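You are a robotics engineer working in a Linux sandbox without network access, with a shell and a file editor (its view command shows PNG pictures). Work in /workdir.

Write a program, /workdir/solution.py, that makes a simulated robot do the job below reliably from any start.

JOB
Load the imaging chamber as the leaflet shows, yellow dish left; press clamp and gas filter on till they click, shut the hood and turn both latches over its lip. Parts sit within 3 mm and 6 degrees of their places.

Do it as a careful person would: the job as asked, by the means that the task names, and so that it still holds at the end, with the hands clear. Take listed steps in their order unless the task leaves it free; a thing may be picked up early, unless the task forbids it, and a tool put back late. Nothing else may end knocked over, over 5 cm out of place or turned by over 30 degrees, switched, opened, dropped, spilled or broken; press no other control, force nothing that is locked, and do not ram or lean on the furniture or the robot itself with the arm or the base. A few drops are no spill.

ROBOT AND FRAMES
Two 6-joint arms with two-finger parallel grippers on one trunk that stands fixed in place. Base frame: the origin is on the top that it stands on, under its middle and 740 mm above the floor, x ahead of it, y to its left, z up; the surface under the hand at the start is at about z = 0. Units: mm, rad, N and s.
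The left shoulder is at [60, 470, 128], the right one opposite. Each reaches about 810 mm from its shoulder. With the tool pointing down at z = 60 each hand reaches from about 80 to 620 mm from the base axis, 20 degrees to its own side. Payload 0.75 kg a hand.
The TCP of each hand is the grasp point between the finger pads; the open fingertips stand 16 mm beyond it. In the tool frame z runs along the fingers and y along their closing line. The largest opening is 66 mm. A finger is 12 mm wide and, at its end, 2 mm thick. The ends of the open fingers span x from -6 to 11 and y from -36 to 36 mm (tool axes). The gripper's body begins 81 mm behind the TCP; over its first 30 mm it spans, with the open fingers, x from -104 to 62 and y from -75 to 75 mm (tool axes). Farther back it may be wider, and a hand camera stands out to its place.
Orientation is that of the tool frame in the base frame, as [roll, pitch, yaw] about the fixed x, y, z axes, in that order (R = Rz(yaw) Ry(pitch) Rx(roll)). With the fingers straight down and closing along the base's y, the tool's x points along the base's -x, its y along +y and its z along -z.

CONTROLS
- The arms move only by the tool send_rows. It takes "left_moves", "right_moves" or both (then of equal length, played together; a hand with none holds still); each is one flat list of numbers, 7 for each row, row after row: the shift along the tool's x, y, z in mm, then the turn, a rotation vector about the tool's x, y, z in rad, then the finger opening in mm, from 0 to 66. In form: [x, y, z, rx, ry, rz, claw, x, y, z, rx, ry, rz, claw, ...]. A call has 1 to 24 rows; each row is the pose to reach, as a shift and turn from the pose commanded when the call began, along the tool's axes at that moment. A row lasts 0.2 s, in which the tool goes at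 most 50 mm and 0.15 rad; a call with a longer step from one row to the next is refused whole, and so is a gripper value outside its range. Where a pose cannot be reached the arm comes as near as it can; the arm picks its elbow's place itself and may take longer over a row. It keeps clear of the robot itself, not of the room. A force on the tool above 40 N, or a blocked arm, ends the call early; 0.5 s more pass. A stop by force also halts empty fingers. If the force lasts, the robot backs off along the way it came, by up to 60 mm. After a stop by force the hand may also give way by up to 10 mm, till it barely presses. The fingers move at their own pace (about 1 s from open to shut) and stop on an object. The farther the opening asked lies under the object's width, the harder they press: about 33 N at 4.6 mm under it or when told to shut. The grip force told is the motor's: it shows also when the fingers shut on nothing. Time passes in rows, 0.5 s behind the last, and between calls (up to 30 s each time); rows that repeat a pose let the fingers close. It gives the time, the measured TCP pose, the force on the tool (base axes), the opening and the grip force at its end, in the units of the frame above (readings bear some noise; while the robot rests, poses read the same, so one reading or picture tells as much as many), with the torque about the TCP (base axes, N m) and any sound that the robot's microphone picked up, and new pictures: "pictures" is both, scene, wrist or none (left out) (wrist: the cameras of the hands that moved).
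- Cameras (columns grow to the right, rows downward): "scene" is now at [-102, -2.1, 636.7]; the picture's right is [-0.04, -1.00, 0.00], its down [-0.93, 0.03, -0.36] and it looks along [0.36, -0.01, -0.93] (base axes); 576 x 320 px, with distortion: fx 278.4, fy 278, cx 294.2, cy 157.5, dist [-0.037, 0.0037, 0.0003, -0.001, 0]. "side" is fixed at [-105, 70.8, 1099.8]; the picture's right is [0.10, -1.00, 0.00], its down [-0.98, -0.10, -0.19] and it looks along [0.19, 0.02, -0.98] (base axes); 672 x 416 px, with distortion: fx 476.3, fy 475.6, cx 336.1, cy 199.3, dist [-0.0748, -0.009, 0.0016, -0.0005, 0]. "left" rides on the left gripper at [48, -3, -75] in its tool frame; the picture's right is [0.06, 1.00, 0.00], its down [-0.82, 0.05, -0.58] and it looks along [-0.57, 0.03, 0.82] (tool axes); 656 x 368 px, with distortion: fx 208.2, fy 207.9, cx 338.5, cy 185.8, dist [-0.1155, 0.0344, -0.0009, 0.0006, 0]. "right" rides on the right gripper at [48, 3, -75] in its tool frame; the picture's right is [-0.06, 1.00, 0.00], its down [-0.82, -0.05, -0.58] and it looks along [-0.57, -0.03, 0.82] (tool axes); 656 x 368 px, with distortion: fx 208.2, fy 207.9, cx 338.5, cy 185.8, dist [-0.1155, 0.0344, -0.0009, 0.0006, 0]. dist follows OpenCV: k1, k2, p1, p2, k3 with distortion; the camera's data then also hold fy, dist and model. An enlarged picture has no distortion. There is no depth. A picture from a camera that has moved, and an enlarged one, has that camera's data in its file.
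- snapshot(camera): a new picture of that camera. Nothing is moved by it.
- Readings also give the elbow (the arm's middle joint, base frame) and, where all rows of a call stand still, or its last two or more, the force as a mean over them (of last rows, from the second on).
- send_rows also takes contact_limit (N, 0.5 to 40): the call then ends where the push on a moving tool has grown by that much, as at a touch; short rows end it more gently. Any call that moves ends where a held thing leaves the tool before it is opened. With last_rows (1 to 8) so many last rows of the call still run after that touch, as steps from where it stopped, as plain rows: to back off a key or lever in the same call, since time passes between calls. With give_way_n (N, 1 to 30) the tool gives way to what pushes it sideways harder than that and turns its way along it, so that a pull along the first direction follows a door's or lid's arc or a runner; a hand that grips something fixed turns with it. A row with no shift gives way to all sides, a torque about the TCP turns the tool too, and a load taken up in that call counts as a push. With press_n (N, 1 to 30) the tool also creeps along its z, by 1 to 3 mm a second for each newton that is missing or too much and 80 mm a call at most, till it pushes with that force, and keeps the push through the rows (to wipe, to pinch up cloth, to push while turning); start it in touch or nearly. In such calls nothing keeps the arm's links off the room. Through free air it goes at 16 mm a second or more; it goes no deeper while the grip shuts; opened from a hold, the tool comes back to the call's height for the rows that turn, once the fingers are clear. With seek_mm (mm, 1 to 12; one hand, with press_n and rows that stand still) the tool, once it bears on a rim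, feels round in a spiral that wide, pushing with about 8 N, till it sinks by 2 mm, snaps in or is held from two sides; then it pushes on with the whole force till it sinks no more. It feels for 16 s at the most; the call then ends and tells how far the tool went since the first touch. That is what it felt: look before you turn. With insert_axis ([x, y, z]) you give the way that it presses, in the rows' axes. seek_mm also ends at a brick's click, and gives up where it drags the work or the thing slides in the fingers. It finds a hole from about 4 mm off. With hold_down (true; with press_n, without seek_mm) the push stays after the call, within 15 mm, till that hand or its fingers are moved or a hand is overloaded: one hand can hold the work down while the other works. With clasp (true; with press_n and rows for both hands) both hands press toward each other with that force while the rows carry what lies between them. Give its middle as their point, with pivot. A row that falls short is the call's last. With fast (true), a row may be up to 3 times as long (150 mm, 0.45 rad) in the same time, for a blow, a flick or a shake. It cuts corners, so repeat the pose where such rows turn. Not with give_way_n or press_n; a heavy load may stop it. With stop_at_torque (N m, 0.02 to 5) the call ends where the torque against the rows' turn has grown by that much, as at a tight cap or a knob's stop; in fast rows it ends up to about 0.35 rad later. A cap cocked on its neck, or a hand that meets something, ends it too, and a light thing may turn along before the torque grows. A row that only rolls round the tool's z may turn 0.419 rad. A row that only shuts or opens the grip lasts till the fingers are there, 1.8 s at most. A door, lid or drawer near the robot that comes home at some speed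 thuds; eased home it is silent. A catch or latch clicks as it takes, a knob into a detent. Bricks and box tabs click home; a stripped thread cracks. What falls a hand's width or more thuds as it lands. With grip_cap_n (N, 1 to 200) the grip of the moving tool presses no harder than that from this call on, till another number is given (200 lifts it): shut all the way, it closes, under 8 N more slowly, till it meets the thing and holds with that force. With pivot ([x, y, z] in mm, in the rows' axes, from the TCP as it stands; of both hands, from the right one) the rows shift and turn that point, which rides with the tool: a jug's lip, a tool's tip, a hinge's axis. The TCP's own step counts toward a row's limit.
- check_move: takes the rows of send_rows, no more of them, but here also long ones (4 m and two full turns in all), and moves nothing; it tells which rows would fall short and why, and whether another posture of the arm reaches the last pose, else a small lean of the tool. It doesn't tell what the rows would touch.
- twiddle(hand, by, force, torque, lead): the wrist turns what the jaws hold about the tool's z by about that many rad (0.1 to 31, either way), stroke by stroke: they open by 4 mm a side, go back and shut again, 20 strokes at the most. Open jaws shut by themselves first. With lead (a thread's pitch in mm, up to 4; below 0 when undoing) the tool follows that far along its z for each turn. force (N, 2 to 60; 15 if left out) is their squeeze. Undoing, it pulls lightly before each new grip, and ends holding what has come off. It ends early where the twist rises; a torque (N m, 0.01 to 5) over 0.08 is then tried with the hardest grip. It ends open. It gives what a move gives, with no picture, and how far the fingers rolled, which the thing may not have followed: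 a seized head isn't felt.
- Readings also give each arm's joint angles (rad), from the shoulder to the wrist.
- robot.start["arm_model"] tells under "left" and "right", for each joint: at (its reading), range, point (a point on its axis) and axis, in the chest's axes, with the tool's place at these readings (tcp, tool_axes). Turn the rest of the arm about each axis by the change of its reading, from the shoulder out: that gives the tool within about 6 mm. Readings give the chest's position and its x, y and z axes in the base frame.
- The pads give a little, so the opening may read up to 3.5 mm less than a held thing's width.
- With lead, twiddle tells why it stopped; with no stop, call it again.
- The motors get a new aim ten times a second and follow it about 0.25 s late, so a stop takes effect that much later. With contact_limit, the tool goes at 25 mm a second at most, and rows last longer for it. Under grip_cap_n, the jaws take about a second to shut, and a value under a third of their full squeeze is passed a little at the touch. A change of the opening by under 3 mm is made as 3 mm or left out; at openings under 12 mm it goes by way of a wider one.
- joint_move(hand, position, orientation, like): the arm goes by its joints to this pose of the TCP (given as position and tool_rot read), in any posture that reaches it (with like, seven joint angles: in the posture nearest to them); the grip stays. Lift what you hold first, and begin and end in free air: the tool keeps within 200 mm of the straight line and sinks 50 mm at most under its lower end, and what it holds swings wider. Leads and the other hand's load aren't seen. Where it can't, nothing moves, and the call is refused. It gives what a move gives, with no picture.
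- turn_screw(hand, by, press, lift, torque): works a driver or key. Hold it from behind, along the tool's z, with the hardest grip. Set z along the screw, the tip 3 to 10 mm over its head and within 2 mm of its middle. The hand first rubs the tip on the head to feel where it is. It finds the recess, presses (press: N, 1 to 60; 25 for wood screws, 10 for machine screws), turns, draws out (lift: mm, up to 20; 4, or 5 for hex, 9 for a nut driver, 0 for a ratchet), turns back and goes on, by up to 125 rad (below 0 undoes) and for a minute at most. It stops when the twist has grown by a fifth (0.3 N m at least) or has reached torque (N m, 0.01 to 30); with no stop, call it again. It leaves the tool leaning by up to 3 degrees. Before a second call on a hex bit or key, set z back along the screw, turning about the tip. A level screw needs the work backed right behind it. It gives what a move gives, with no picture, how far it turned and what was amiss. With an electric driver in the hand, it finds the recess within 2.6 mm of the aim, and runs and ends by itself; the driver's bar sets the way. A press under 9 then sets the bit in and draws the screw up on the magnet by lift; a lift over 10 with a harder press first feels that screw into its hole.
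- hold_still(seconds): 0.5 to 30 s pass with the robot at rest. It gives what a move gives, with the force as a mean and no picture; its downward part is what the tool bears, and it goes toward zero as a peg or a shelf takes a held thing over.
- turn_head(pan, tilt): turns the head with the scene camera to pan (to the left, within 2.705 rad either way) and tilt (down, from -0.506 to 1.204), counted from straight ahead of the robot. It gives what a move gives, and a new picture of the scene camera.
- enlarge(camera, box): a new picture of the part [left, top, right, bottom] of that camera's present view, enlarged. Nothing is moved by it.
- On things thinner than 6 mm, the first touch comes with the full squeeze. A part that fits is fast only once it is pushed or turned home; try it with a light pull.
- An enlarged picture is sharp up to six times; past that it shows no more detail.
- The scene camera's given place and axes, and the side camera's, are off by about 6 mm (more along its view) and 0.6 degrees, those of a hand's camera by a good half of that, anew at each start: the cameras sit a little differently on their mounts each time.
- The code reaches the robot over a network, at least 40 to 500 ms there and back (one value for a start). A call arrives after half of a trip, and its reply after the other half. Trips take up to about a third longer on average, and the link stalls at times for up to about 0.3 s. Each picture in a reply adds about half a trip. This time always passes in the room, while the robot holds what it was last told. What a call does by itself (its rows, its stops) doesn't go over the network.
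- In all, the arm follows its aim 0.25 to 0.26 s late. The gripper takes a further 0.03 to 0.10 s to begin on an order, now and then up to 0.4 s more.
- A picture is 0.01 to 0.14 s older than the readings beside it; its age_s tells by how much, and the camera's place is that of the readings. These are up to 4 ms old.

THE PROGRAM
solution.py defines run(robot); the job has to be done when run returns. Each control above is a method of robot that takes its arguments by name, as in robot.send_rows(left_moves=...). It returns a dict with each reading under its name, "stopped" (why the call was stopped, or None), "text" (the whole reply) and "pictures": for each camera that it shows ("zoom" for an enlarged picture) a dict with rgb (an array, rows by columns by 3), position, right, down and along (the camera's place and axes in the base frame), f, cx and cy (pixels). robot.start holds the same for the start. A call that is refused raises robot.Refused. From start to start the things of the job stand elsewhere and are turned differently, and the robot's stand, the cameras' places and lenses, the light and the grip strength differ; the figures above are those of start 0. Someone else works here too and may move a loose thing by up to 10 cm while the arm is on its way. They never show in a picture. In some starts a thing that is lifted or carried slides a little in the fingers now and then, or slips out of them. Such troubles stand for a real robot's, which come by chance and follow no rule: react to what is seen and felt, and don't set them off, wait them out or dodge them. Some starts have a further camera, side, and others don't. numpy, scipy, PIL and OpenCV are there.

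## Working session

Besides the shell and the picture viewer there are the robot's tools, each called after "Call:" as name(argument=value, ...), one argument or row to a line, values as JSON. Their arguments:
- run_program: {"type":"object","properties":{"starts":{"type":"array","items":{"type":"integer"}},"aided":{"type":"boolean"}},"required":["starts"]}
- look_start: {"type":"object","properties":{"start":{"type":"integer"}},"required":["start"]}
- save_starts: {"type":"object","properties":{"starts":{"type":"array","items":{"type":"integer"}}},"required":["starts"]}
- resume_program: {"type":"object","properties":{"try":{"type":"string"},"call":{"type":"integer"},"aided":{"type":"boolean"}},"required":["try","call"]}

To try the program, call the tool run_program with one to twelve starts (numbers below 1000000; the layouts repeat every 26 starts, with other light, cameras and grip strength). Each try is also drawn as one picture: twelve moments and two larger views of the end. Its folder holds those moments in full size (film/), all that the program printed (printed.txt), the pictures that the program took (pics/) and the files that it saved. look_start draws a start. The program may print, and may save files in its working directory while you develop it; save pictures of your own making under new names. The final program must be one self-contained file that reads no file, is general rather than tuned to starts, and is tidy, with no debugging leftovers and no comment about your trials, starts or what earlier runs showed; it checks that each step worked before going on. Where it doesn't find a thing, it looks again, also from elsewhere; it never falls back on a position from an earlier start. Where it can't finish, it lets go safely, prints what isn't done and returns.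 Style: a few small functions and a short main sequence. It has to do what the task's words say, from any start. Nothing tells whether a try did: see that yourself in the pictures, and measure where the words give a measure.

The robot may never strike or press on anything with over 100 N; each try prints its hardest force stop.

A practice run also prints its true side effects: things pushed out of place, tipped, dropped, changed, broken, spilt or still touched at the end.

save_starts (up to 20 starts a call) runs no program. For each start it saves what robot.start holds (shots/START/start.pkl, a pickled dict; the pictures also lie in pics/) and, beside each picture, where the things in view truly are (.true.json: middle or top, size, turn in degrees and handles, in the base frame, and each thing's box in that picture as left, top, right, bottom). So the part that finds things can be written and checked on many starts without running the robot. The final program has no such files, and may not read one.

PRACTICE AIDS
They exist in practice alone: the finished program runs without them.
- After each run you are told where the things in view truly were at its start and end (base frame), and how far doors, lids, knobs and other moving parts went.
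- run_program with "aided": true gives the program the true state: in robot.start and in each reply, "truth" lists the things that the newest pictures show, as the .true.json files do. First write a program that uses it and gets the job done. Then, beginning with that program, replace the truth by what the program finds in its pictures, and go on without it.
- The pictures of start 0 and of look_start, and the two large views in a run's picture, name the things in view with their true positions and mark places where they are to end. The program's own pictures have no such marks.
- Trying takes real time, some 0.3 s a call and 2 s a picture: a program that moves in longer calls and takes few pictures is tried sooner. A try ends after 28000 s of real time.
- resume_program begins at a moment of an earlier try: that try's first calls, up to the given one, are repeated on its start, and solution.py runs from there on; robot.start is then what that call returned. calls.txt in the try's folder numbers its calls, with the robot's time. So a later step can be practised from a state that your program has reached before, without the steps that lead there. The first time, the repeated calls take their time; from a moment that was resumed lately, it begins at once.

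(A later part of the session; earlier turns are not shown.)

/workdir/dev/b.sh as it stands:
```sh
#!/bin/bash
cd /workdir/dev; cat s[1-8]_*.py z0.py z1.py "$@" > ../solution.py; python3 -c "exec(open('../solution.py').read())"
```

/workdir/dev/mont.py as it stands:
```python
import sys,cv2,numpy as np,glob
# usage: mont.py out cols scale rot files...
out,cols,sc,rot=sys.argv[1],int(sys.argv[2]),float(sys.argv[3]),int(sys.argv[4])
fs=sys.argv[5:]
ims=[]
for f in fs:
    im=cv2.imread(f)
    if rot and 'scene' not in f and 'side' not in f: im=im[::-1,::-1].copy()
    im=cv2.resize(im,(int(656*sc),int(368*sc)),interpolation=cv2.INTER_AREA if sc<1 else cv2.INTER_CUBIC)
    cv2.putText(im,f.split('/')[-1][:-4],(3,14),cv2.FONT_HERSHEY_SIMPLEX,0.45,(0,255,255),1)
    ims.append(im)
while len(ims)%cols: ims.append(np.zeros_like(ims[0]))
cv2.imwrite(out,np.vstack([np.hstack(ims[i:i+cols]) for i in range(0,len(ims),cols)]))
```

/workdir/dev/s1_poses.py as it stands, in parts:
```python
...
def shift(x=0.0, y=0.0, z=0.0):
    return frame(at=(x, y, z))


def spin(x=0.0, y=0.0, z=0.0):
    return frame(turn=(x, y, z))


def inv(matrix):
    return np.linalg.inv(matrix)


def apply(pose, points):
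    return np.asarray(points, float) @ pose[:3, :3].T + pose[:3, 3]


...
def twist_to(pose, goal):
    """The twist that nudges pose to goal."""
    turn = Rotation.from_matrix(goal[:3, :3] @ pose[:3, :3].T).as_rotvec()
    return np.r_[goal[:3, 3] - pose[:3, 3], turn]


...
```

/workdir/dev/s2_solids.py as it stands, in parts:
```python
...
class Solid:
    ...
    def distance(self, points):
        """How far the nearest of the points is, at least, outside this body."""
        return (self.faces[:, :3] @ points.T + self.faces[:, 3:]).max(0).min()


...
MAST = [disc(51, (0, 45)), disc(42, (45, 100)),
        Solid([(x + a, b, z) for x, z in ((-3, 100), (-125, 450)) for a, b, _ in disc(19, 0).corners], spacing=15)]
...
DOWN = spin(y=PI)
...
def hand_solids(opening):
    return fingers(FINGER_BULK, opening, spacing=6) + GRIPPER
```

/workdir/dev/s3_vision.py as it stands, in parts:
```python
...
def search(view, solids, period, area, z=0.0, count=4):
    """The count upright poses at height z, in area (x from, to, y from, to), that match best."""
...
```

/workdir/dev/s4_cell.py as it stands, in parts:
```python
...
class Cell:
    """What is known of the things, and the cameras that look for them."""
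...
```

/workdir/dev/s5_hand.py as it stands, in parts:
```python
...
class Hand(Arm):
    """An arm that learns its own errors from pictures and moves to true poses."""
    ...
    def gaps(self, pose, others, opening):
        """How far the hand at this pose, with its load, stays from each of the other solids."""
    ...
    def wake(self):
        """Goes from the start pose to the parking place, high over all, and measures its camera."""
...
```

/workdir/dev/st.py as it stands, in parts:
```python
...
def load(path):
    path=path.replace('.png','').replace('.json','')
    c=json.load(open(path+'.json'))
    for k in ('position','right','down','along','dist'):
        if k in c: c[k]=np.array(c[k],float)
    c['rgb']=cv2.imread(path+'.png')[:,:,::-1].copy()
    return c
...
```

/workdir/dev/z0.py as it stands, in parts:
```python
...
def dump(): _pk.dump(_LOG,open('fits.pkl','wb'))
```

```bash
cd /workdir; for s in 1 2; do echo == $s; grep "TROUGH\|plan \|>> [lps]" runs/025_start$s/log.txt | cut -c1-120 | head -48; done; echo; sed -n '/>> load red dish/,$p' runs/025_start1/log.txt | grep -v "look err" | cut -c1-150 | head -100
```

```text
== 1
>> load trough
    fit 5 TROUGH q=0.78 n=266 d=[-0.8  0.8 -0.5] [-0.1  0.1 -0.2]
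>> plan_grip trough
   plan left yaw -86.0 lean -0.0 [ 2.6  0.  28. ] way 180.0 0.3s
>> pick trough
    fit 16 TROUGH q=0.85 n=292 d=[-0.6 -2.9 -4.9] [ 0.1 -0.   0.3]
    fit 18 TROUGH q=0.88 n=272 d=[ 0.1 -0.4  0.2] [-0.2 -0.1  0. ]
    fit 20 TROUGH q=0.68 n=265 d=[-0.   0.   0.6] [-0.3  0.  -0. ]
    fit 22 TROUGH q=0.91 n=248 d=[-1.   0.4  0.2] [-0.9 -0.1  0. ]
>> set_down trough
    fit 24 TROUGH q=0.33 n=245 d=[0.1 0.8 0.7] [-0.1 -0.8  0. ]
    fit 25 TROUGH q=0.33 n=245 d=[0.2 0.8 0.8] [-0.2 -1.1  0. ]
>> let_go
>> load trough
    fit 27 TROUGH q=0.86 n=266 d=[ 2.6 -0.1  0.2] [ 0.  0. -0.]
>> plan_grip trough
   plan left yaw -86.0 lean -0.0 [ 2.6  0.  28. ] way 180.0 0.1s
>> pick trough
    fit 37 TROUGH q=0.90 n=294 d=[ 0.3 -3.7 -0.3] [ 0.1 -0.1  0.1]
    fit 39 TROUGH q=0.83 n=272 d=[-0.1  0.1  0.7] [-0.1 -0.1  0. ]
    fit 41 TROUGH q=0.58 n=266 d=[ 0.3 -0.5  0.2] [-0.3  0.  -0.1]
    fit 42 TROUGH q=0.58 n=266 d=[ 0.2 -0.2  0.2] [-0.5  0.1 -0.1]
    fit 44 TROUGH q=0.96 n=246 d=[ 0.2  0.4 -0.1] [-0.6  0.1  0.1]
>> set_down trough
    fit 46 TROUGH q=0.33 n=243 d=[0.2 0.6 0.7] [-0.  -1.   0.1]
    fit 47 TROUGH q=0.33 n=251 d=[ 0.2 -1.5  0.7] [-0.1 -1.4  0. ]
>> let_go
>> load trough
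    fit 49 TROUGH q=0.86 n=266 d=[ 2.8 -0.2  0.2] [-0.   0.   0.2]
>> plan_grip trough
   plan left yaw -86.0 lean -0.0 [ 2.6  0.  28. ] way 180.0 0.1s
>> pick trough
    fit 59 TROUGH q=0.97 n=284 d=[ 0.7 -2.8 -0.4] [-0.  -0.   0.5]
    fit 61 TROUGH q=0.83 n=272 d=[-0.2 -0.3  0.2] [-0.  -0.1  0.1]
    fit 63 TROUGH q=0.63 n=265 d=[ 0.2 -0.7 -0.2] [-0.3  0.  -0. ]
    fit 65 TROUGH q=0.95 n=245 d=[0.2 0.7 0.1] [-0.9 -0.1 -0.1]
>> set_down trough
    fit 67 TROUGH q=0.53 n=241 d=[0.1 0.8 0.8] [-0.1 -0.9  0. ]
    fit 68 TROUGH q=0.53 n=242 d=[0.1 0.9 0.8] [-0.1 -1.1  0. ]
    fit 70 TROUGH q=0.57 n=243 d=[ 0.   0.2 -0.1] [-0.2  0.  -0.1]
    fit 71 TROUGH q=0.57 n=243 d=[ 0.   0.3 -0. ] [-0.2  0.  -0.1]
>> line_up
    fit 73 TROUGH q=0.58 n=243 d=[0.  0.3 0. ] [-0.1 -0.  -0. ]
    fit 74 TROUGH q=0.58 n=243 d=[0.  0.4 0.1] [-0.2 -0.1 -0.1]
    fit 76 TROUGH q=0.58 n=243 d=[0.  0.1 0.1] [ 0.  -0.1  0. ]
    fit 77 TROUGH q=0.58 n=243 d=[0.  0.1 0.1] [-0.  -0.1 -0. ]
>> lower trough
    fit 79 TROUGH q=0.92 n=243 d=[-0.  -1.8 -0.1] [-2.4  0.3 -0.4]
== 2
>> load trough
    fit 6 TROUGH q=0.98 n=261 d=[ 0.3  1.4 -0.3] [-0.1  0.1 -0.4]
>> plan_grip trough
   plan left yaw -92.0 lean -0.0 [-2.6  0.  28. ] way 0.0 0.1s
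>> pick trough
    fit 17 TROUGH q=0.97 n=281 d=[-0.6  0.  -2.4] [-0.1 -0.   0.3]
    fit 19 TROUGH q=0.88 n=278 d=[ 0.6 -1.5 -0.7] [-0.2  0.  -0.3]
    fit 21 TROUGH q=0.58 n=272 d=[-0.  -0.4  0.2] [-0.1  0.1  0.1]
    fit 22 TROUGH q=0.58 n=272 d=[-0.1 -0.3  0.2] [-0.2  0.2  0.1]
    fit 24 TROUGH q=0.90 n=247 d=[-0.3  0.5 -0.1] [-0.6 -0.2  0.1]
>> set_down trough
    fit 26 TROUGH q=0.33 n=253 d=[ 0.4 -1.7  0.5] [ 0.3 -1.7  0.1]
    fit 27 TROUGH q=0.33 n=253 d=[ 0.5 -2.1  0.5] [ 0.4 -2.   0.1]
>> let_go
>> load trough
    fit 29 TROUGH q=0.98 n=261 d=[ 1.3 -0.5  0.1] [ 0.   0.  -0.1]
>> plan_grip trough
   plan left yaw -92.0 lean -0.0 [-2.6  0.  28. ] way 0.0 0.1s
>> pick trough
    fit 39 TROUGH q=0.89 n=289 d=[-0.8 -2.6 -0.4] [-0.1 -0.   0.1]
    fit 41 TROUGH q=0.97 n=278 d=[ 0.5 -0.6 -0.2] [-0.2 -0.1 -0.1]
    fit 43 TROUGH q=0.58 n=269 d=[ 0.1 -0.4  0.5] [-0.1  0.  -0. ]
    fit 44 TROUGH q=0.58 n=269 d=[ 0.  -0.3  0.5] [-0.1  0.1 -0. ]
    fit 46 TROUGH q=0.92 n=248 d=[0.9 0.4 0.1] [-0.7  0.1  0.3]
>> set_down trough
    fit 48 TROUGH q=0.33 n=248 d=[ 0.3 -0.1  0.5] [ 0.4 -1.6  0.1]
    fit 49 TROUGH q=0.33 n=250 d=[ 0.5 -1.7  0.5] [ 0.3 -2.   0.1]
>> let_go
>> load trough
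    fit 51 TROUGH q=0.98 n=261 d=[ 4.3 -1.4  0.2] [ 0.  0. -1.]
>> plan_grip trough
   plan left yaw -92.0 lean -0.0 [-2.6  0.  28. ] way 0.0 0.1s
>> pick trough
    fit 61 TROUGH q=0.97 n=291 d=[ 2.2 -2.5  0.4] [-0.3  0.1 -1.3]
    fit 63 TROUGH q=0.73 n=275 d=[ 0.4 -1.5 -0.6] [-0.2 -0.1 -0.1]
    fit 65 TROUGH q=0.58 n=269 d=[ 0.2 -0.6  0.3] [-0.1 -0.  -0.1]
    fit 66 TROUGH q=0.58 n=269 d=[ 0.2 -0.6  0.3] [-0.1 -0.1 -0.1]
    fit 68 TROUGH q=0.87 n=251 d=[ 2.9 -0.1 -0.4] [-0.3  0.  -0.4]
>> set_down trough
    fit 70 TROUGH q=0.38 n=250 d=[0.3 0.  0.6] [ 0.4 -1.5  0.1]
    fit 71 TROUGH q=0.38 n=250 d=[0.4 0.  0.7] [ 0.4 -1.9  0.1]
    fit 73 TROUGH q=0.33 n=250 d=[ 0.1 -0.   0.1] [-0.1 -0.3 -0. ]
    fit 74 TROUGH q=0.38 n=251 d=[ 0.2 -0.1  0.1] [-0.1 -0.9 -0. ]
>> let_go

>> load red dish
    fit 143 LEAFLET q=0.95 n=71 d=[ 0.2 -0.3  0.2] [ 0.2  0.  -0. ]
    fit 144 DISH q=0.63 n=100 d=[ 0.6 -1.   0. ] [-0. -0.  0.]
    fit 145 COVER q=0.92 n=102 d=[-0.2 -0.1 -0. ] [ 0.  0. -0.]
    fit 146 COVER q=0.92 n=102 d=[-0.3 -0.  -0. ] [ 0.  0. -0.]
    fit 147 CLAMP q=0.95 n=220 d=[-0.  0. -0.] [-0.  0. -0.]
    fit 148 FILTER q=0.74 n=49 d=[-0.4 -0.1 -0. ] [-0. -0. -0.]
>> plan_grip red dish
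   plan right yaw 75.0 lean -9.0 [ 0.   0.1 23.5] way 270.0 0.8s
right t=358 rows 1 at [ 245.3 -463.3  259.8] F [ 1.1 -0.5  3.7] open 43.9 
    fit 149 marks q=0.60 n=715 d=[-0.6  0.4 -3.6] [-0.2 -0.1 -0.2]
>> pick red dish
right t=359 rows 1 at [ 247.7 -464.4  261.6] F [2.2 0.4 2.5] open 50.8 
right t=366 rows 26 at [  11.7 -104.7   81.8] F [ 1.1 -8.3  0.4] open 50.8 
right t=366 rows 1 at [  11.7 -104.5   81.9] F [ 1.7 -8.4  0.4] open 50.8 
    fit 150 marks q=0.80 n=226 d=[ 0.4 -2.2  0.7] [-0.2  0.  -0.4]
    fit 151 DISH q=0.78 n=92 d=[ 1.   0.5 -0. ] [-0.1  0.  -0. ]
right t=369 rows 10 at [  10.4 -103.3   55.2] F [-0.9  1.6  4.7] open 50.8 
right t=371 rows 6 at [  12.1 -104.    53.3] F [-0.1  1.3  4.7] open 50.8 
  settled miss [-0.8 -0.5 -1.9] [-0.5  0.1 -0. ] sag [ -0.9 -13.2 -10.7   1.2   0.7  -0.9]
right t=372 rows 1 at [  12.1 -104.    53.2] F [0.2 1.5 5.1] open 50.8 
    fit 152 marks q=0.79 n=185 d=[-0.9 -0.5  0.4] [-0.1 -0.1 -0. ]
    fit 153 DISH q=0.82 n=89 d=[ 0.5  0.5 -0.3] [-0.1  0.1 -0. ]
right t=374 rows 9 at [  12.1 -103.7   36.7] F [-0.9  2.2  4.8] open 50.8  right hand out of reach, approached as far as the arm can: row 4 (row 4: th
right t=375 rows 6 at [  11.7 -104.4   35.4] F [-0.3 -1.4  2.8] open 50.8  right hand out of reach, approached as far as the arm can: row 4 (row 4: th
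right t=376 rows 6 at [  11.7 -104.5   35.2] F [-0.3 -1.5  3. ] open 50.8  right hand out of reach, approached as far as the arm can: row 4 (row 4: th
right t=378 rows 6 at [  12.6 -104.5   34.1] F [ 0.2 -3.8  3.3] open 50.8  right hand out of reach, approached as far as the arm can: row 5 (row 5: th
right t=379 rows 6 at [  12.6 -104.5   34. ] F [ 0.5 -2.1  1.6] open 50.8  right hand out of reach, approached as far as the arm can: row 4 (row 4: th
  settled miss [-0.8  0.5 -7.9] [ 0.3 -0.2 -0.3] sag [  6.5  36.   12.7 -20.7 -71.7  32.1]
right t=380 rows 1 at [  12.7 -104.5   34. ] F [-1.1 -3.4  2.1] open 50.8 
    fit 154 marks q=0.74 n=178 d=[ 0.3 -0.3  0. ] [-0.1  0.  -0.2]
    fit 155 DISH q=0.79 n=89 d=[ 0.5 -0.1 -0.5] [-0.1  0.1  0. ]
right t=382 rows 5 at [  12.5 -104.8   33.2] F [-0.2 -1.4  4.6] open 50.8  right hand out of reach, approached as far as the arm can: row 3 (row 3: th
right t=383 rows 1 at [  13.3 -104.    33. ] F [-1.1  2.6  2.3] open 0.0 
>> let_go
right t=384 rows 1 at [  13.4 -104.1   32.8] F [-0.5 -0.3  2.6] open 10.1 
right t=386 rows 7 at [  12.8 -103.6   69.7] F [ 0.4  0.3 -7.9] open 10.1 
right t=392 rows 26 at [ 269.8 -471.9  279.2] F [-5.3 -0.3 -8. ] open 10.1 
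>> load red dish
    fit 156 LEAFLET q=0.98 n=71 d=[ 0.2 -0.3  0.2] [ 0.2  0.  -0. ]
    fit 157 DISH q=0.57 n=100 d=[-1.1 -2.1  0. ] [-0. -0.  0.]
    fit 158 COVER q=0.92 n=102 d=[-0.2 -0.1 -0. ] [ 0.  0. -0.]
    fit 159 COVER q=0.93 n=102 d=[-0.2 -0.  -0. ] [ 0.  0. -0.]
    fit 160 CLAMP q=0.95 n=220 d=[-0. -0. -0.] [-0.  0. -0.]
    fit 161 FILTER q=0.74 n=49 d=[-0.4 -0.1 -0. ] [-0. -0. -0.]
>> plan_grip red dish
   plan right yaw 75.0 lean -9.0 [ 0.   0.1 23.5] way 270.0 0.8s
right t=395 rows 1 at [ 250.6 -464.   258.3] F [2.3 0.6 2.6] open 10.1 
    fit 162 marks q=0.71 n=79 d=[ 1.2 -1.5 -1.6] [-0.2 -0.2  0.1]
>> pick red dish
right t=397 rows 1 at [ 249.4 -463.4  258. ] F [ 2.  -0.4  2.5] open 50.6 
right t=403 rows 26 at [ 11.  -99.4  54.2] F [ 2.3 -7.1  0.4] open 50.6 
right t=404 rows 1 at [ 10.9 -98.9  54.4] F [ 2.1 -8.1  1.4] open 50.6 
    fit 163 marks q=0.88 n=198 d=[ 0.7 -1.2 -1.3] [-0.3 -0.1 -0.2]
    fit 164 DISH q=0.83 n=90 d=[-0.5 -0.2  0.6] [-0.1  0.2  0.4]
right t=405 rows 6 at [ 11.  -97.4  51.1] F [-0.8  1.8  5.1] open 50.6  right hand out of reach, approached as far as the arm can: row 1 (row 1: the a
right t=407 rows 7 at [  10.1 -101.7   50.9] F [-0.1  3.3  5. ] open 50.6 
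right t=409 rows 7 at [  11.  -102.5   51.6] F [-0.3  3.   5.1] open 50.6 
right t=411 rows 6 at [  11.8 -103.6   51.6] F [-0.6  2.3  5.2] open 50.6 
  settled miss [-0.1 -0.6 -0.4] [-0.3  0.2  0.2] sag [ -1.1  27.7  22.5  -3.5 -57.4   1.2]
right t=411 rows 1 at [  11.9 -103.7   51.5] F [-0.2  1.9  5.7] open 50.6 
    fit 165 marks q=0.77 n=181 d=[ 0.  -0.5  0.6] [-0.1 -0.1 -0.1]
    fit 166 DISH q=0.79 n=90 d=[ 0.3 -0.  -0.1] [ 0.   0.1 -0. ]
right t=413 rows 9 at [  12.5 -103.5   41.1] F [-0.4  1.7  5.5] open 50.6  right hand out of reach, approached as far as the arm can: row 3 (row 3: th
right t=414 rows 7 at [  11.1 -105.1   40.3] F [0.2 1.3 5.4] open 50.6  right hand out of reach, approached as far as the arm can: row 4 (row 4: the a
right t=416 rows 7 at [  12.3 -106.    38.3] F [-1.2 -0.2  4.6] open 50.6  right hand out of reach, approached as far as the arm can: row 5 (row 5: th
right t=417 rows 7 at [  12.7 -107.5   37.8] F [ 0.7 -1.2  0.7] open 50.6  right hand out of reach, approached as far as the arm can: row 4 (row 4: th
right t=419 rows 7 at [  12.9 -109.2   37.6] F [ 0.7 -1.8  2.3] open 50.6  right hand out of reach, approached as far as the arm can: row 4 (row 4: th
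  settled miss [ -0.8   5.  -11.5] [1.3 0.1 0.1] sag [  -0.9   98.7   53.   -18.1 -132.4   20.8]
right t=419 rows 1 at [  12.9 -109.2   37.5] F [ 0.8 -1.5  1.7] open 50.6 
    fit 167 marks q=0.76 n=188 d=[-0.1 -0.2 -0.1] [-0.1 -0.  -0.1]
    fit 168 DISH q=0.79 n=89 d=[ 0.1 -0.1 -0.2] [0.  0.1 0. ]
right t=421 rows 7 at [  13.6 -111.3   34. ] F [1.2 0.2 4.6] open 50.6  right hand out of reach, approached as far as the arm can: row 6 (row 6: the a
right t=423 rows 1 at [  13.7 -111.5   33.5] F [-0.1 -0.9  3.7] open 0.0 
>> let_go
right t=424 rows 1 at [  14.  -111.2   33.1] F [-0.7  4.   2.1] open 10.1 
right t=426 rows 6 at [  13.7 -112.2   69.4] F [ 0.7  0.  -8.1] open 10.1 
right t=432 rows 26 at [ 271.2 -472.7  283.3] F [-5.7  0.  -8.1] open 10.1 
>> load red dish
    fit 169 LEAFLET q=0.95 n=71 d=[ 0.2 -0.4  0.2] [ 0.2  0.  -0. ]
    fit 170 DISH q=0.57 n=100 d=[-1.1 -1.7  0. ] [-0. -0.  0.]
    fit 171 COVER q=0.92 n=102 d=[-0.2 -0.1 -0. ] [ 0.  0. -0.]
    fit 172 COVER q=0.92 n=102 d=[-0.3 -0.  -0. ] [ 0.  0. -0.]
    fit 173 CLAMP q=0.95 n=220 d=[-0.  0. -0.] [-0.  0. -0.]
    fit 174 FILTER q=0.74 n=49 d=[-0.3 -0.1 -0. ] [-0. -0. -0.]
>> plan_grip red dish
   plan right yaw 75.0 lean -9.0 [ 0.   0.1 23.5] way 270.0 0.8s
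right t=435 rows 1 at [ 251.1 -462.2  257.8] F [5.7 0.8 6.3] open 10.1 
    fit 175 marks q=0.66 n=78 d=[-2.1  0.5  1.4] [ 0.2 -0.3  0.5]
>> pick red dish
right t=436 rows 1 at [ 250.3 -462.7  256.8] F [ 6.3 -0.1  6.2] open 50.6 
right t=443 rows 27 at [  17.7 -115.5   29.3] F [ 0.4 -9.6  5.9] open 50.6  right hand out of reach, approached as far as the arm can: row 2 (row 2: t
right t=444 rows 1 at [  17.6 -115.2   29.3] F [ 0.9 -7.6  4.5] open 50.6 
    fit 176 marks q=0.75 n=194 d=[ 2.1 -2.4 -1. ] [-0.3  0.  -0.5]
    fit 177 DISH q=0.27 n=83 d=[-0.8  3.4  3.5] [ 0.  -0.   0.2]
    fit 178 DISH q=0.34 n=82 d=[-0.8  3.2  3.8] [ 0.9 -0.8  3.1]
>> let_go
right t=445 rows 1 at [  17.5 -113.9   28.8] F [ 2.7 -8.2  1.3] open 59.6 
right t=446 rows 8 at [  18.9 -117.1   17.2] F [ 2.1 -4.7  1. ] open 59.4 stopped in row 4 (right hand): the force on the tool passed its limit at 46 
```

```bash
cd /workdir; grep -h "out of reach" runs/025_start*/log.txt | cut -c60-600 | head -5; grep -c "out of reach" runs/025_start*/log.txt; grep -h "plan " runs/025_start[34]/log.txt; python3 dev/mont.py pics/m.png 2 1.1 0 runs/025_start1/fit_155.jpg runs/025_start2/fit_026.jpg runs/025_start1/film/08*.png runs/025_start1/film/09*.png; ls runs/025_start1/film
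```

```text
4.8] open 50.8  right hand out of reach, approached as far as the arm can: row 4 (row 4: the arm would meet the robot's body; short by 5.0 mm and 0.0 rad)
2.8] open 50.8  right hand out of reach, approached as far as the arm can: row 4 (row 4: the arm would meet the robot's body; short by 4.0 mm and 0.0 rad)
3. ] open 50.8  right hand out of reach, approached as far as the arm can: row 4 (row 4: the arm would meet the robot's body; short by 4.0 mm and 0.0 rad)
3.3] open 50.8  right hand out of reach, approached as far as the arm can: row 5 (row 5: the arm would meet the robot's body; short by 4.0 mm and 0.0 rad)
1.6] open 50.8  right hand out of reach, approached as far as the arm can: row 4 (row 4: the arm would meet the robot's body; short by 3.0 mm and 0.0 rad)
runs/025_start1/log.txt:14
runs/025_start2/log.txt:0
runs/025_start3/log.txt:0
runs/025_start4/log.txt:0
   plan left yaw -97.0 lean -0.0 [-2.6  0.  28. ] way 0.0 0.1s
   plan left yaw -89.0 lean -0.0 [ 2.6  0.  27. ] way 180.0 0.5s
   plan right yaw 90.0 lean -0.0 [ 0.   2.6 22.5] way 270.0 0.3s
   plan right yaw 90.0 lean -9.0 [ 0.   0.1 23.5] way 239.99999999999997 0.4s
   plan right yaw 90.0 lean -0.0 [ 0.   2.6 18.5] way 270.0 0.5s
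   plan right yaw 90.0 lean -0.0 [ 0.   2.6 18.5] way 270.0 0.4s
   plan right yaw 90.0 lean -0.0 [ 0.   2.6 18.5] way 270.0 0.4s
   plan left yaw -75.0 lean -0.0 [ 2.6  0.  21. ] way 180.0 0.3s
   plan right yaw 90.0 lean -0.0 [ 0.   2.6 26. ] way 0.0 0.4s
   plan left yaw -81.0 lean -0.0 [ 2.6  0.  28. ] way 180.0 0.1s
   plan left yaw -81.0 lean -0.0 [ 2.6  0.  27. ] way 180.0 0.3s
   plan right yaw 90.0 lean -9.0 [ 0.   0.1 23.5] way 270.0 0.4s
   plan right yaw 90.0 lean -9.0 [ 0.   0.1 23.5] way 239.99999999999997 0.4s
   plan left yaw -90.0 lean -9.0 [-0.  -0.1 19.5] way 300.0 0.7s
   plan right yaw 90.0 lean -0.0 [ 0.   2.6 18.5] way 270.0 0.4s
   plan left yaw -94.0 lean -0.0 [-2.6  0.  21. ] way 0.0 0.3s
   plan right yaw 90.0 lean -0.0 [ 0.   2.6 26. ] way 0.0 0.4s
00_0s.png
01_16s.png
02_28s.png
03_49s.png
04_84s.png
05_120s.png
06_144s.png
07_210s.png
08_291s.png
09_356s.png
10_393s.png
11_446s.png
```

View /workdir/pics/m.png

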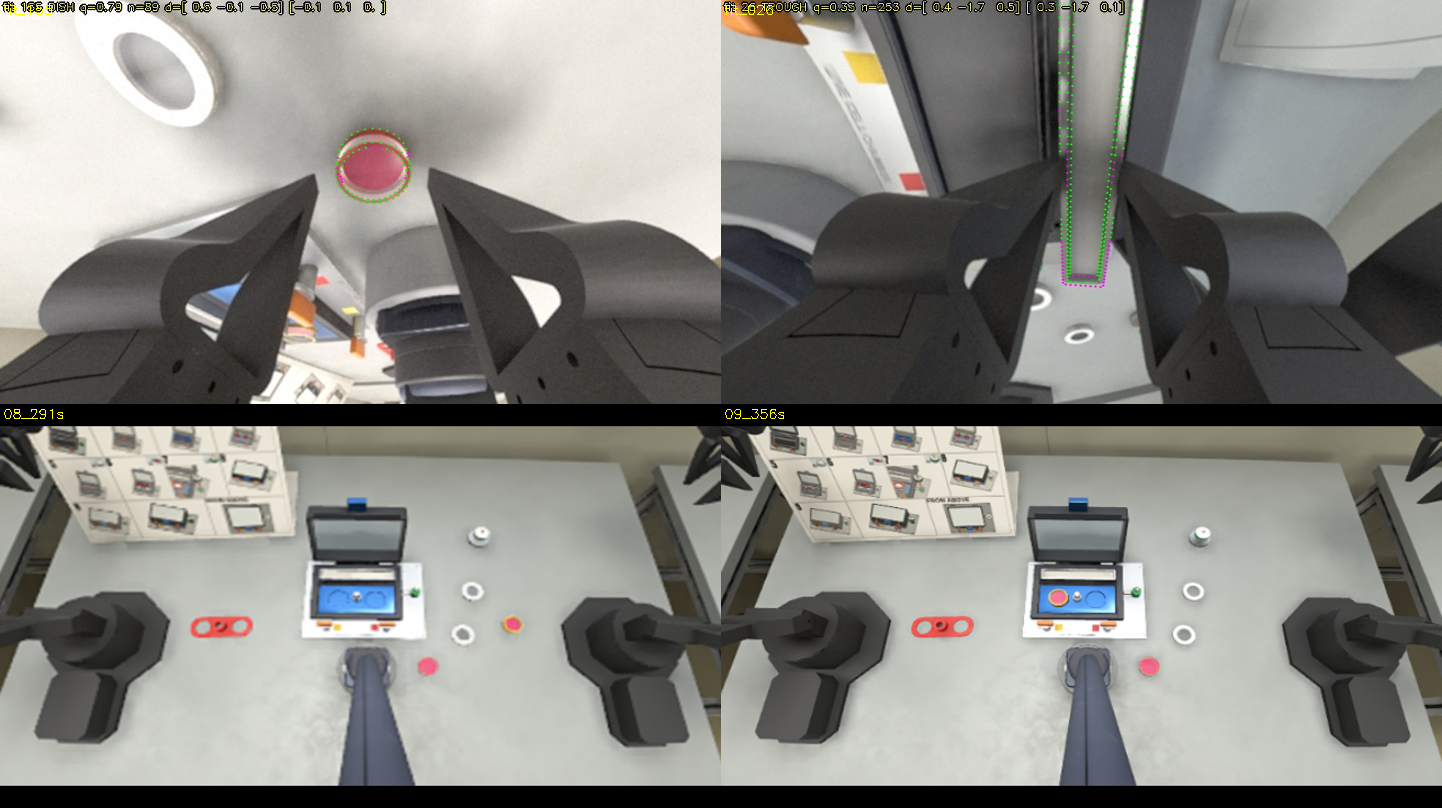

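```bash
cd /workdir/dev; cat > zx.py <<'E'

def run(robot):
    import re
    cell=Cell(robot)
    for hand in cell.hands: hand.wake()
    robot.turn_head(pan=0, tilt=1.2)
    out=[]
    for hand in cell.hands[::-1]:
      s=-hand.sign
      for ang in ((-125,-90,-60,-30,0) if s>0 else (-90,-40)):
        for z in (15,70):
          for yaw in (0,45,90,135,180):
            for lean in (0,-18):
                d=np.array([np.cos(np.radians(ang)),s*np.sin(np.radians(ang)),0])
                R=spin(z=s*np.radians(yaw))@DOWN@spin(y=np.radians(lean))
                rs=np.r_[230,np.arange(200,46,-7)]
                poses=[shift(*(d*r+(0,0,z)))@R for r in rs]
                rows=[float(x) for p in poses for x in (*twist_to(np.eye(4),inv(hand.aim)@p),40)]
                try: r=robot.check_move(**{hand.side+'_moves':rows})
                except robot.Refused as e: print(e); continue
                if len(out)==12: print(r)
                out.append((hand.side,ang,z,yaw,lean,rs,poses,r['text']))
    _pk.dump(out,open('guard.pkl','wb'))
E
./b.sh zx.py
```

```text
(no output)
```

Call:
run_program(
  starts=[1],
  aided=true,
)

```text
start 1: the program ran to its end; ended at 20 s after 147 calls; force stops 0; side effects: none; picture: runs/026_start1/film.png
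truly, at the start (base frame, mm): wick trough middle [253.0, 232.0, 10.0], turned -86.0 degrees; dish carrier middle [171.0, 263.0, 17.0], turned -93.0 degrees; imaging dish middle [99.0, -271.0, 7.0], turned -90.0 degrees; dish cover middle [76.0, -176.0, 5.0], turned -74.0 degrees; imaging dish middle [12.0, -108.0, 7.0], turned -80.0 degrees; dish cover middle [173.0, -203.0, 5.0], turned -128.0 degrees; dish clamp middle [90.0, 270.0, 8.0], turned -87.0 degrees; gas filter middle [309.0, -230.0, 24.0], turned -101.0 degrees; chamber hood middle [266.0, 20.0, 85.0], turned to 105.0 degrees (shut 0.0, open 105.0); leaflet middle [393.0, 366.0, 133.0], turned -87.0 degrees; right hood latch middle [87.0, -36.0, 38.0], turned to 0.0 degrees (shut 90.0, open 0.0); filter peg middle [309.0, -230.0, 7.0], turned -101.0 degrees; left hood latch middle [87.0, 76.0, 38.0], turned to 0.0 degrees (shut 90.0, open 0.0)
truly, at the end (base frame, mm): wick trough middle [253.0, 232.0, 10.0], turned -86.0 degrees; dish carrier middle [171.0, 263.0, 17.0], turned -93.0 degrees; imaging dish middle [99.0, -271.0, 7.0], turned -90.0 degrees; dish cover middle [76.0, -176.0, 5.0], turned -74.0 degrees; imaging dish middle [12.0, -108.0, 7.0], turned -80.0 degrees; dish cover middle [173.0, -203.0, 5.0], turned -128.0 degrees; dish clamp middle [90.0, 270.0, 8.0], turned -87.0 degrees; gas filter middle [309.0, -230.0, 24.0], turned -101.0 degrees; leaflet middle [393.0, 366.0, 133.0], turned -87.0 degrees; filter peg middle [309.0, -230.0, 7.0], turned -101.0 degrees
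truly, parts that move: chamber hood turns from 0 (shut) to 105 (open) degrees: 105 at the start, 105 to 105 on the way, 105 at the end; right hood latch turns from 90 (shut) to 0 (open) degrees: 0 at the start, 0 to 0 on the way, 0 at the end; left hood latch turns from 90 (shut) to 0 (open) degrees: 0 at the start, 0 to 0 on the way, 0 at the end
{'stopped': None, 'text': "right hand would fall short: row 13, 14, 15, 16, 17, 18, 19, 20, 21, 22, 23 (row 13: the arm would meet the robot's body; short by 6.0 mm and 0.0 rad; no clear posture reaches the last pose from here; it does with the tool turned by [0.262, 0.0, 0.0] rad about the base axes)", 'right hand would fall short': "row 13, 14, 15, 16, 17, 18, 19, 20, 21, 22, 23 (row 13: the arm would meet the robot's body; short by 6.0 mm and 0.0 rad; no clear posture reaches the last pose from here; it does with the tool turned by [0.262, 0.0, 0.0] rad about the base axes)", 'truth': [{'name': 'wick trough', 'centre': [253.0, 232.0, 10.0], 'size': [140.0, 24.0, 19.0], 'yaw': -86.0, 'tilt': 0, 'foot_top_z': [0.0, 19.0]}, {'name': 'dish carrier', 'centre': [171.0, 263.0, 17.0], 'size': [140.0, 60.0, 34.0], 'yaw': -93.0, 'tilt': 0, 'foot_top_z': [0.0, 34.0]}, {'name': 'imaging dish', 'centre': [99.0, -271.0, 7.0], 'size': [35.0, 35.0, 14.0], 'yaw': -90.0, 'tilt': 0, 'foot_top_z': [0.0, 14.0]}, {'name': 'dish cover', 'centre': [76.0, -176.0, 5.0], 'size': [41.0, 41.0, 10.0], 'yaw': -74.0, 'tilt': 0, 'foot_top_z': [0.0, 10.0]}, {'name': 'imaging dish', 'centre': [12.0, -108.0, 7.0], 'size': [35.0, 35.0, 14.0], 'yaw': -80.0, 'tilt': 0, 'foot_top_z': [0.0, 14.0]}, {'name': 'dish cover', 'centre': [173.0, -203.0, 5.0], 'size': [41.0, 41.0, 10.0], 'yaw': -128.0, 'tilt': 0, 'foot_top_z': [0.0, 10.0]}, {'name': 'dish clamp', 'centre':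 [90.0, 270.0, 8.0], 'size': [114.0, 44.0, 16.0], 'yaw': -87.0, 'tilt': 0, 'foot_top_z': [0.0, 17.0]}, {'name': 'gas filter', 'centre': [309.0, -230.0, 24.0], 'size': [30.0, 30.0, 32.0], 'yaw': -101.0, 'tilt': 0, 'foot_top_z': [8.0, 40.0]}, {'name': 'leaflet', 'centre': [393.0, 366.0, 133.0], 'size': [420.0, 193.0, 265.0], 'yaw': -87.0, 'tilt': 0, 'foot_top_z': [0.0, 265.0]}, {'name': 'filter peg', 'centre': [309.0, -230.0, 7.0], 'size': [43.0, 43.0, 14.0], 'yaw': -101.0, 'tilt': 0, 'foot_top_z': [0.0, 14.0]}], 'pictures': {}}
```

```bash
cd /workdir/dev; cat > u6.py <<'E'
from st import *
import re
out=pickle.load(open('../runs/026_start1/guard.pkl','rb'))
class H: load=None
res=[]
for side,ang,z,yaw,lean,rs,poses,text in out:
    m=re.search(r'\(row (\d+): ([^;]*); short by ([\d.]+)',text)
    if not m: print(side,ang,z,yaw,lean,'ok',text[:60]); continue
    k=int(m[1])-1
    if k==0 or 'body' not in m[2]: print(side,ang,z,yaw,lean,'row',k,m[2]); continue
    r=rs[k]+float(m[3]); p=poses[k].copy(); p[:2,3]*=r/rs[k]
    per=[min(min(o.distance(apply(p,s.points)),s.distance(apply(inv(p),o.points))) for o in MAST) for s in hand_solids(40)]
    g=Hand.gaps(H,p,MAST,40)
    res.append((side,ang,z,yaw,lean,p)); print(side,ang,z,yaw,lean,'r=%.0f'%r,g.round(),np.round(per))
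pickle.dump(res,open('guard2.pkl','wb'))
E
python3 u6.py
```

```text
right -125 15 0 0 r=100 [ 2. -4.  1.] [51.  2. -4. 40. 20. 22.]
right -125 15 0 -18 r=91 [ 4.  8. 22.] [43.  4.  8. 43. 23. 22.]
right -125 15 45 0 r=139 [58. 11.  5.] [ 65.  64.  58. 113.   5.  38.]
right -125 15 45 -18 r=102 [40. 27.  3.] [40. 40. 48. 81.  3. 48.]
right -125 15 90 0 r=108 [18. 11. -2.] [18. 43. 19. 67. -2. 26.]
right -125 15 90 -18 r=102 [24. 27.  5.] [24. 42. 34. 66.  5. 43.]
right -125 15 135 0 r=110 [12. -4.  6.] [12. 76. -4. 38. 41. 15.]
right -125 15 135 -18 r=98 [ 5. -4.  6.] [ 5. 65. -4. 36. 27. 27.]
right -125 15 180 0 r=98 [-0. -4. -1.] [-0. 49. -4. 16. 43. 21.]
right -125 15 180 -18 r=117 [  6. -15.   2.] [  6.  65. -15.  23.  44.  14.]
right -125 70 0 0 r=108 [28. 15. -5.] [58. 15. -5. 47. 49. 29.]
right -125 70 0 -18 r=74 [ 8. -1. -0.] [31. -1. -0. 40. 22.  3.]
right -125 70 45 0 r=129 [57. 57.  3.] [62. 57. 50. 94.  3. 25.]
right -125 70 45 -18 r=97 [36. 44.  3.] [37. 36. 55. 83.  3. 50.]
right -125 70 90 0 r=133 [48. 50. -6.] [46. 64. 51. 93. -6. 54.]
right -125 70 90 -18 r=112 [37. 43.  4.] [37. 49. 55. 79.  4. 59.]
right -125 70 135 0 r=108 [27. 19. -2.] [19. 74. -2. 45. 29. 12.]
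right -125 70 135 -18 r=74 [ 7. -8. -3.] [-8. 42.  8. 32. -3. 14.]
right -125 70 180 0 r=103 [23.  9. -9.] [ 9. 53. -9. 38. 45. 25.]
right -125 70 180 -18 r=115 [28. 11.  0.] [11. 63.  0. 30. 54. 34.]
right -90 15 0 0 r=108 [12. -4. 14.] [75. 12. -4. 38. 46. 26.]
right -90 15 0 -18 r=108 [12. -5. 14.] [75. 12. -5. 38. 46. 28.]
right -90 15 45 0 r=96 [ 3. -1. 11.] [40.  3. -1. 47. 11. 18.]
right -90 15 45 -18 r=84 [ 3. 11. 26.] [32.  3. 14. 47. 22. 29.]
right -90 15 90 0 r=135 [56. 11. 12.] [ 63.  63.  56. 113.  11.  58.]
right -90 15 90 -18 r=92 [32. 27.  4.] [32. 32. 40. 73.  4. 46.]
right -90 15 135 0 r=96 [ 3. -1. 11.] [ 3. 40. -1. 47. 11. 19.]
right -90 15 135 -18 r=84 [ 3. 11.  7.] [ 3. 32. 14. 47.  7. 30.]
right -90 15 180 0 r=108 [12. -4. 14.] [12. 75. -4. 38. 46. 26.]
right -90 15 180 -18 r=107 [11. -5. 13.] [11. 74. -5. 37. 45. 27.]
right -90 70 0 0 r=94 [18.  7. -0.] [62.  7. -0. 38. 55. 34.]
right -90 70 0 -18 r=95 [18.  8.  1.] [63.  8.  1. 34. 56. 36.]
right -90 70 45 0 r=86 [17.  2. -5.] [36.  2. -5. 49. 33. 19.]
right -90 70 45 -18 r=59 [ 7. -8.  6.] [15. -8.  6. 39. 20. 11.]
right -90 70 90 0 r=129 [60. 59.  6.] [ 60.  60.  59. 107.   6.  74.]
right -90 70 90 -18 r=82 [24. 31.  1.] [24. 24. 52. 73.  1. 54.]
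right -90 70 135 0 r=97 [24. 10. -1.] [10. 44. 30. 56. -1. 32.]
right -90 70 135 -18 r=83 [13. 10.  1.] [10. 32. 41. 54.  1. 48.]
right -90 70 180 0 r=95 [19.  8.  1.] [ 8. 63.  1. 38. 55. 35.]
right -90 70 180 -18 r=70 [  7. -11.   2.] [-11.  38.   2.  27.  30.  17.]
right -60 15 0 0 r=99 [ 1. -4.  7.] [55.  1. -4. 22. 44. 26.]
right -60 15 0 -18 r=118 [  8. -13.   8.] [ 71.   8. -13.  29.  43.  20.]
right -60 15 45 0 r=111 [12. -4. 14.] [76. 12. -4. 39. 45. 26.]
right -60 15 45 -18 r=96 [ 3. -2.  8.] [62.  3. -2. 36. 31. 28.]
right -60 15 90 0 r=85 [3. 4. 9.] [24.  3.  4. 52.  9. 20.]
right -60 15 90 -18 r=72 [ 2. 11. 12.] [20.  2. 17. 48. 12. 30.]
right -60 15 135 0 r=128 [51. 11.  6.] [ 51.  52.  51. 102.   6.  46.]
right -60 15 135 -18 r=82 [19. 22.  3.] [19. 23. 30. 64.  3. 39.]
right -60 15 180 0 r=100 [ 2. -4.  8.] [ 2. 55. -4. 41. 24. 26.]
right -60 15 180 -18 r=92 [ 2.  4. 28.] [ 2. 49.  4. 39. 23. 29.]
right -60 70 0 0 r=75 [ 9. -9.  6.] [34. -9. 12. 23. 56. 18.]
right -60 70 0 -18 r=90 [14. -6. -7.] [47. -6. -7. 20. 51. 19.]
right -60 70 45 0 r=87 [13. -0.  4.] [53. -0.  4. 38. 52. 39.]
right -60 70 45 -18 r=79 [ 8. -4. -1.] [45. -4. -1. 35. 48. 35.]
right -60 70 90 0 r=57 [ 9. -9.  3.] [12. -9.  3. 38. 14.  5.]
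right -60 70 90 -18 ok every row is in reach
right -60 70 135 0 r=117 [47. 49.  8.] [47. 50. 51. 93.  8. 66.]
right -60 70 135 -18 r=68 [10. 15.  3.] [10. 14. 48. 60.  3. 55.]
right -60 70 180 0 r=75 [ 9. -8.  8.] [-8. 35. 12. 38. 26. 18.]
right -60 70 180 -18 r=67 [ 7. -9. 10.] [-9. 27. 28. 37. 19. 35.]
right -30 15 0 0 r=83 [ -2. -17.   2.] [ 23.  -2.   3. -17.  57.  23.]
right -30 15 0 -18 r=103 [  1. -12.   9.] [ 27.  -6.  -8. -12.  42.   8.]
right -30 15 45 0 r=108 [ 8. -4. 11.] [72.  8. -4. 38. 45. 26.]
right -30 15 45 -18 r=113 [13. -8. 15.] [77. 13. -8. 36. 47. 27.]
right -30 15 90 0 r=101 [ 3. -4.  8.] [56.  3. -4. 42. 25. 26.]
right -30 15 90 -18 r=92 [ 2.  4. 25.] [49.  2.  4. 39. 23. 29.]
right -30 15 135 0 r=117 [40. 11.  1.] [44. 40. 43. 92.  1. 35.]
right -30 15 135 -18 r=77 [14. 22.  2.] [20. 14. 26. 60.  2. 35.]
right -30 15 180 0 r=87 [4. 6. 4.] [ 4. 25.  6. 54.  4. 26.]
right -30 15 180 -18 r=74 [ 4. 13.  2.] [ 4. 21. 19. 50.  2. 31.]
right -30 70 0 0 r=59 [  9.  -9. -11.] [ 11.  -9.  20. -11.  64.  22.]
right -30 70 0 -18 r=68 [  8. -11.  -7.] [ 14. -11.   5.  -7.  55.  -2.]
right -30 70 45 0 r=78 [ 9. -8. -2.] [44. -8. -2. 38. 47. 32.]
right -30 70 45 -18 r=88 [14. -2.  4.] [53. -2.  4. 26. 51. 38.]
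right -30 70 90 0 r=75 [ 9. -8. -4.] [35. -8. -4. 38. 41. 31.]
right -30 70 90 -18 r=67 [ 7. -9. 10.] [27. -9. 11. 37. 39. 30.]
right -30 70 135 0 r=92 [29. 25.  3.] [29. 25. 47. 76.  3. 46.]
right -30 70 135 -18 r=56 [7. 4. 3.] [10.  4. 37. 49.  3. 44.]
right -30 70 180 0 r=86 [21. 11.  4.] [11. 31. 39. 62.  4. 41.]
right -30 70 180 -18 r=60 [7. 1. 2.] [ 1. 14. 39. 47.  2. 49.]
right 0 15 0 0 r=89 [ 15. -17.   5.] [ 15.  15.  19. -17.  66.  26.]
right 0 15 0 -18 r=119 [ 14. -17.   4.] [ 20.  20.  17. -17.  61.  11.]
right 0 15 45 0 r=94 [-0. -3. 19.] [36. -1. -3.  2. 51. 22.]
right 0 15 45 -18 r=110 [  1. -14.   5.] [ 47.  -3. -14.  11.  40.   9.]
right 0 15 90 0 r=107 [11. -4. 14.] [74. 11. -4. 38. 45. 26.]
right 0 15 90 -18 r=108 [12. -5. 16.] [75. 12. -5. 38. 46. 28.]
right 0 15 135 0 r=95 [ 2. -2. 22.] [39.  2. -2. 46. 11. 23.]
right 0 15 135 -18 r=84 [ 3. 11. 26.] [32.  3. 14. 47. 22. 30.]
right 0 15 180 0 r=122 [51. 11.  4.] [ 50.  50.  51. 100.   4.  45.]
right 0 15 180 -18 r=76 [17. 22.  4.] [17. 17. 27. 61.  4. 36.]
right 0 70 0 0 r=63 [ 9.  2. -6.] [ 2.  2. 30. -6. 66. 32.]
right 0 70 0 -18 r=94 [29. 14. -3.] [14. 14. 32. -3. 67. 31.]
right 0 70 45 0 r=68 [  9. -11.   7.] [ 23. -11.  16.  17.  60.  18.]
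right 0 70 45 -18 r=80 [ 12. -11.  -4.] [ 32. -11.  -4.  12.  51.  14.]
right 0 70 90 0 r=78 [ 9. -6.  4.] [46. -6.  4. 38. 49. 39.]
right 0 70 90 -18 r=78 [ 7. -6.  5.] [46. -6.  5. 30. 49. 39.]
right 0 70 135 0 r=67 [  9. -10.  11.] [ 23. -10.  15.  38.  23.  18.]
right 0 70 135 -18 r=58 [ 7. -9. 13.] [14. -9. 29. 39. 23. 35.]
right 0 70 180 0 r=104 [42. 44.  6.] [41. 41. 51. 91.  6. 60.]
right 0 70 180 -18 r=57 [10.  8.  3.] [ 8.  8. 44. 52.  3. 54.]
left -90 15 0 0 r=107 [11. -4. 13.] [11. 74. -4. 38. 45. 26.]
left -90 15 0 -18 r=108 [12. -5. 14.] [12. 75. -5. 38. 46. 28.]
left -90 15 45 0 r=96 [ 3. -1. 11.] [ 3. 40. -1. 47. 11. 18.]
left -90 15 45 -18 r=85 [ 4. 12. 26.] [ 4. 33. 15. 48. 22. 30.]
left -90 15 90 0 r=134 [55. 11. 11.] [ 62.  62.  55. 112.  11.  57.]
left -90 15 90 -18 r=91 [31. 27.  3.] [31. 31. 39. 72.  3. 45.]
left -90 15 135 0 r=96 [ 3. -1. 11.] [40.  3. -1. 47. 11. 19.]
left -90 15 135 -18 r=85 [ 4. 12.  8.] [33.  4. 15. 48.  8. 31.]
left -90 15 180 0 r=108 [12. -4. 14.] [75. 12. -4. 38. 46. 26.]
left -90 15 180 -18 r=107 [11. -5. 13.] [74. 11. -5. 37. 45. 27.]
left -90 70 0 0 r=95 [19.  8.  1.] [ 8. 63.  1. 38. 56. 35.]
left -90 70 0 -18 r=96 [19.  9.  2.] [ 9. 64.  2. 35. 56. 37.]
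left -90 70 45 0 r=85 [17.  2. -6.] [ 2. 36. -6. 48. 32. 19.]
left -90 70 45 -18 r=59 [ 7. -8.  6.] [-8. 15.  6. 39. 20. 11.]
left -90 70 90 0 r=129 [60. 59.  6.] [ 60.  60.  59. 107.   6.  74.]
left -90 70 90 -18 r=83 [25. 32.  2.] [25. 25. 52. 74.  2. 55.]
left -90 70 135 0 r=97 [24. 10. -1.] [44. 10. 30. 56. -1. 32.]
left -90 70 135 -18 r=83 [13. 10.  1.] [32. 10. 41. 54.  1. 48.]
left -90 70 180 0 r=96 [20.  9.  2.] [64.  9.  2. 38. 56. 36.]
left -90 70 180 -18 r=72 [  7. -11.   3.] [ 40. -11.   3.  28.  32.  19.]
left -40 15 0 0 r=90 [-2. -6. 16.] [-2. 30. -0. -6. 54. 20.]
left -40 15 0 -18 r=109 [  1. -12.  11.] [ -4.  40. -12.   6.  42.   8.]
left -40 15 45 0 r=108 [12. -4. 14.] [12. 75. -4. 38. 45. 26.]
left -40 15 45 -18 r=109 [12. -6. 16.] [12. 76. -6. 36. 46. 27.]
left -40 15 90 0 r=97 [ 2. -4. 16.] [ 2. 43. -4. 44. 12. 22.]
left -40 15 90 -18 r=88 [ 3.  9. 32.] [ 3. 39. 12. 45. 22. 29.]
left -40 15 135 0 r=126 [51. 11.  6.] [ 53.  53.  51. 103.   6.  48.]
left -40 15 135 -18 r=80 [20. 22.  3.] [20. 22. 31. 64.  3. 38.]
left -40 15 180 0 r=92 [ 2.  1. 20.] [32.  2.  1. 49. 11. 22.]
left -40 15 180 -18 r=80 [ 3. 10. 12.] [29.  3. 16. 48. 12. 30.]
left -40 70 0 0 r=64 [  9. -12.   0.] [-12.  20.  18.   0.  62.  20.]
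left -40 70 0 -18 r=76 [ 10. -11.  -0.] [-11.  27.   5.   8.  56.  -0.]
left -40 70 45 0 r=83 [ 9. -2.  3.] [-2. 51.  3. 38. 51. 38.]
left -40 70 45 -18 r=84 [10. -1.  4.] [-1. 52.  4. 30. 52. 39.]
left -40 70 90 0 r=70 [ 9. -8. -1.] [-8. 26. -1. 38. 31. 20.]
left -40 70 90 -18 r=62 [ 6. -9. 12.] [-9. 19. 17. 39. 31. 24.]
left -40 70 135 0 r=109 [45. 47.  5.] [45. 45. 51. 93.  5. 62.]
left -40 70 135 -18 r=63 [10. 13.  3.] [10. 11. 45. 57.  3. 52.]
left -40 70 180 0 r=69 [ 9. -6.  5.] [25. -6. 22. 41.  5. 24.]
left -40 70 180 -18 r=58 [ 7. -6.  2.] [14. -6. 32. 41.  2. 42.]
```

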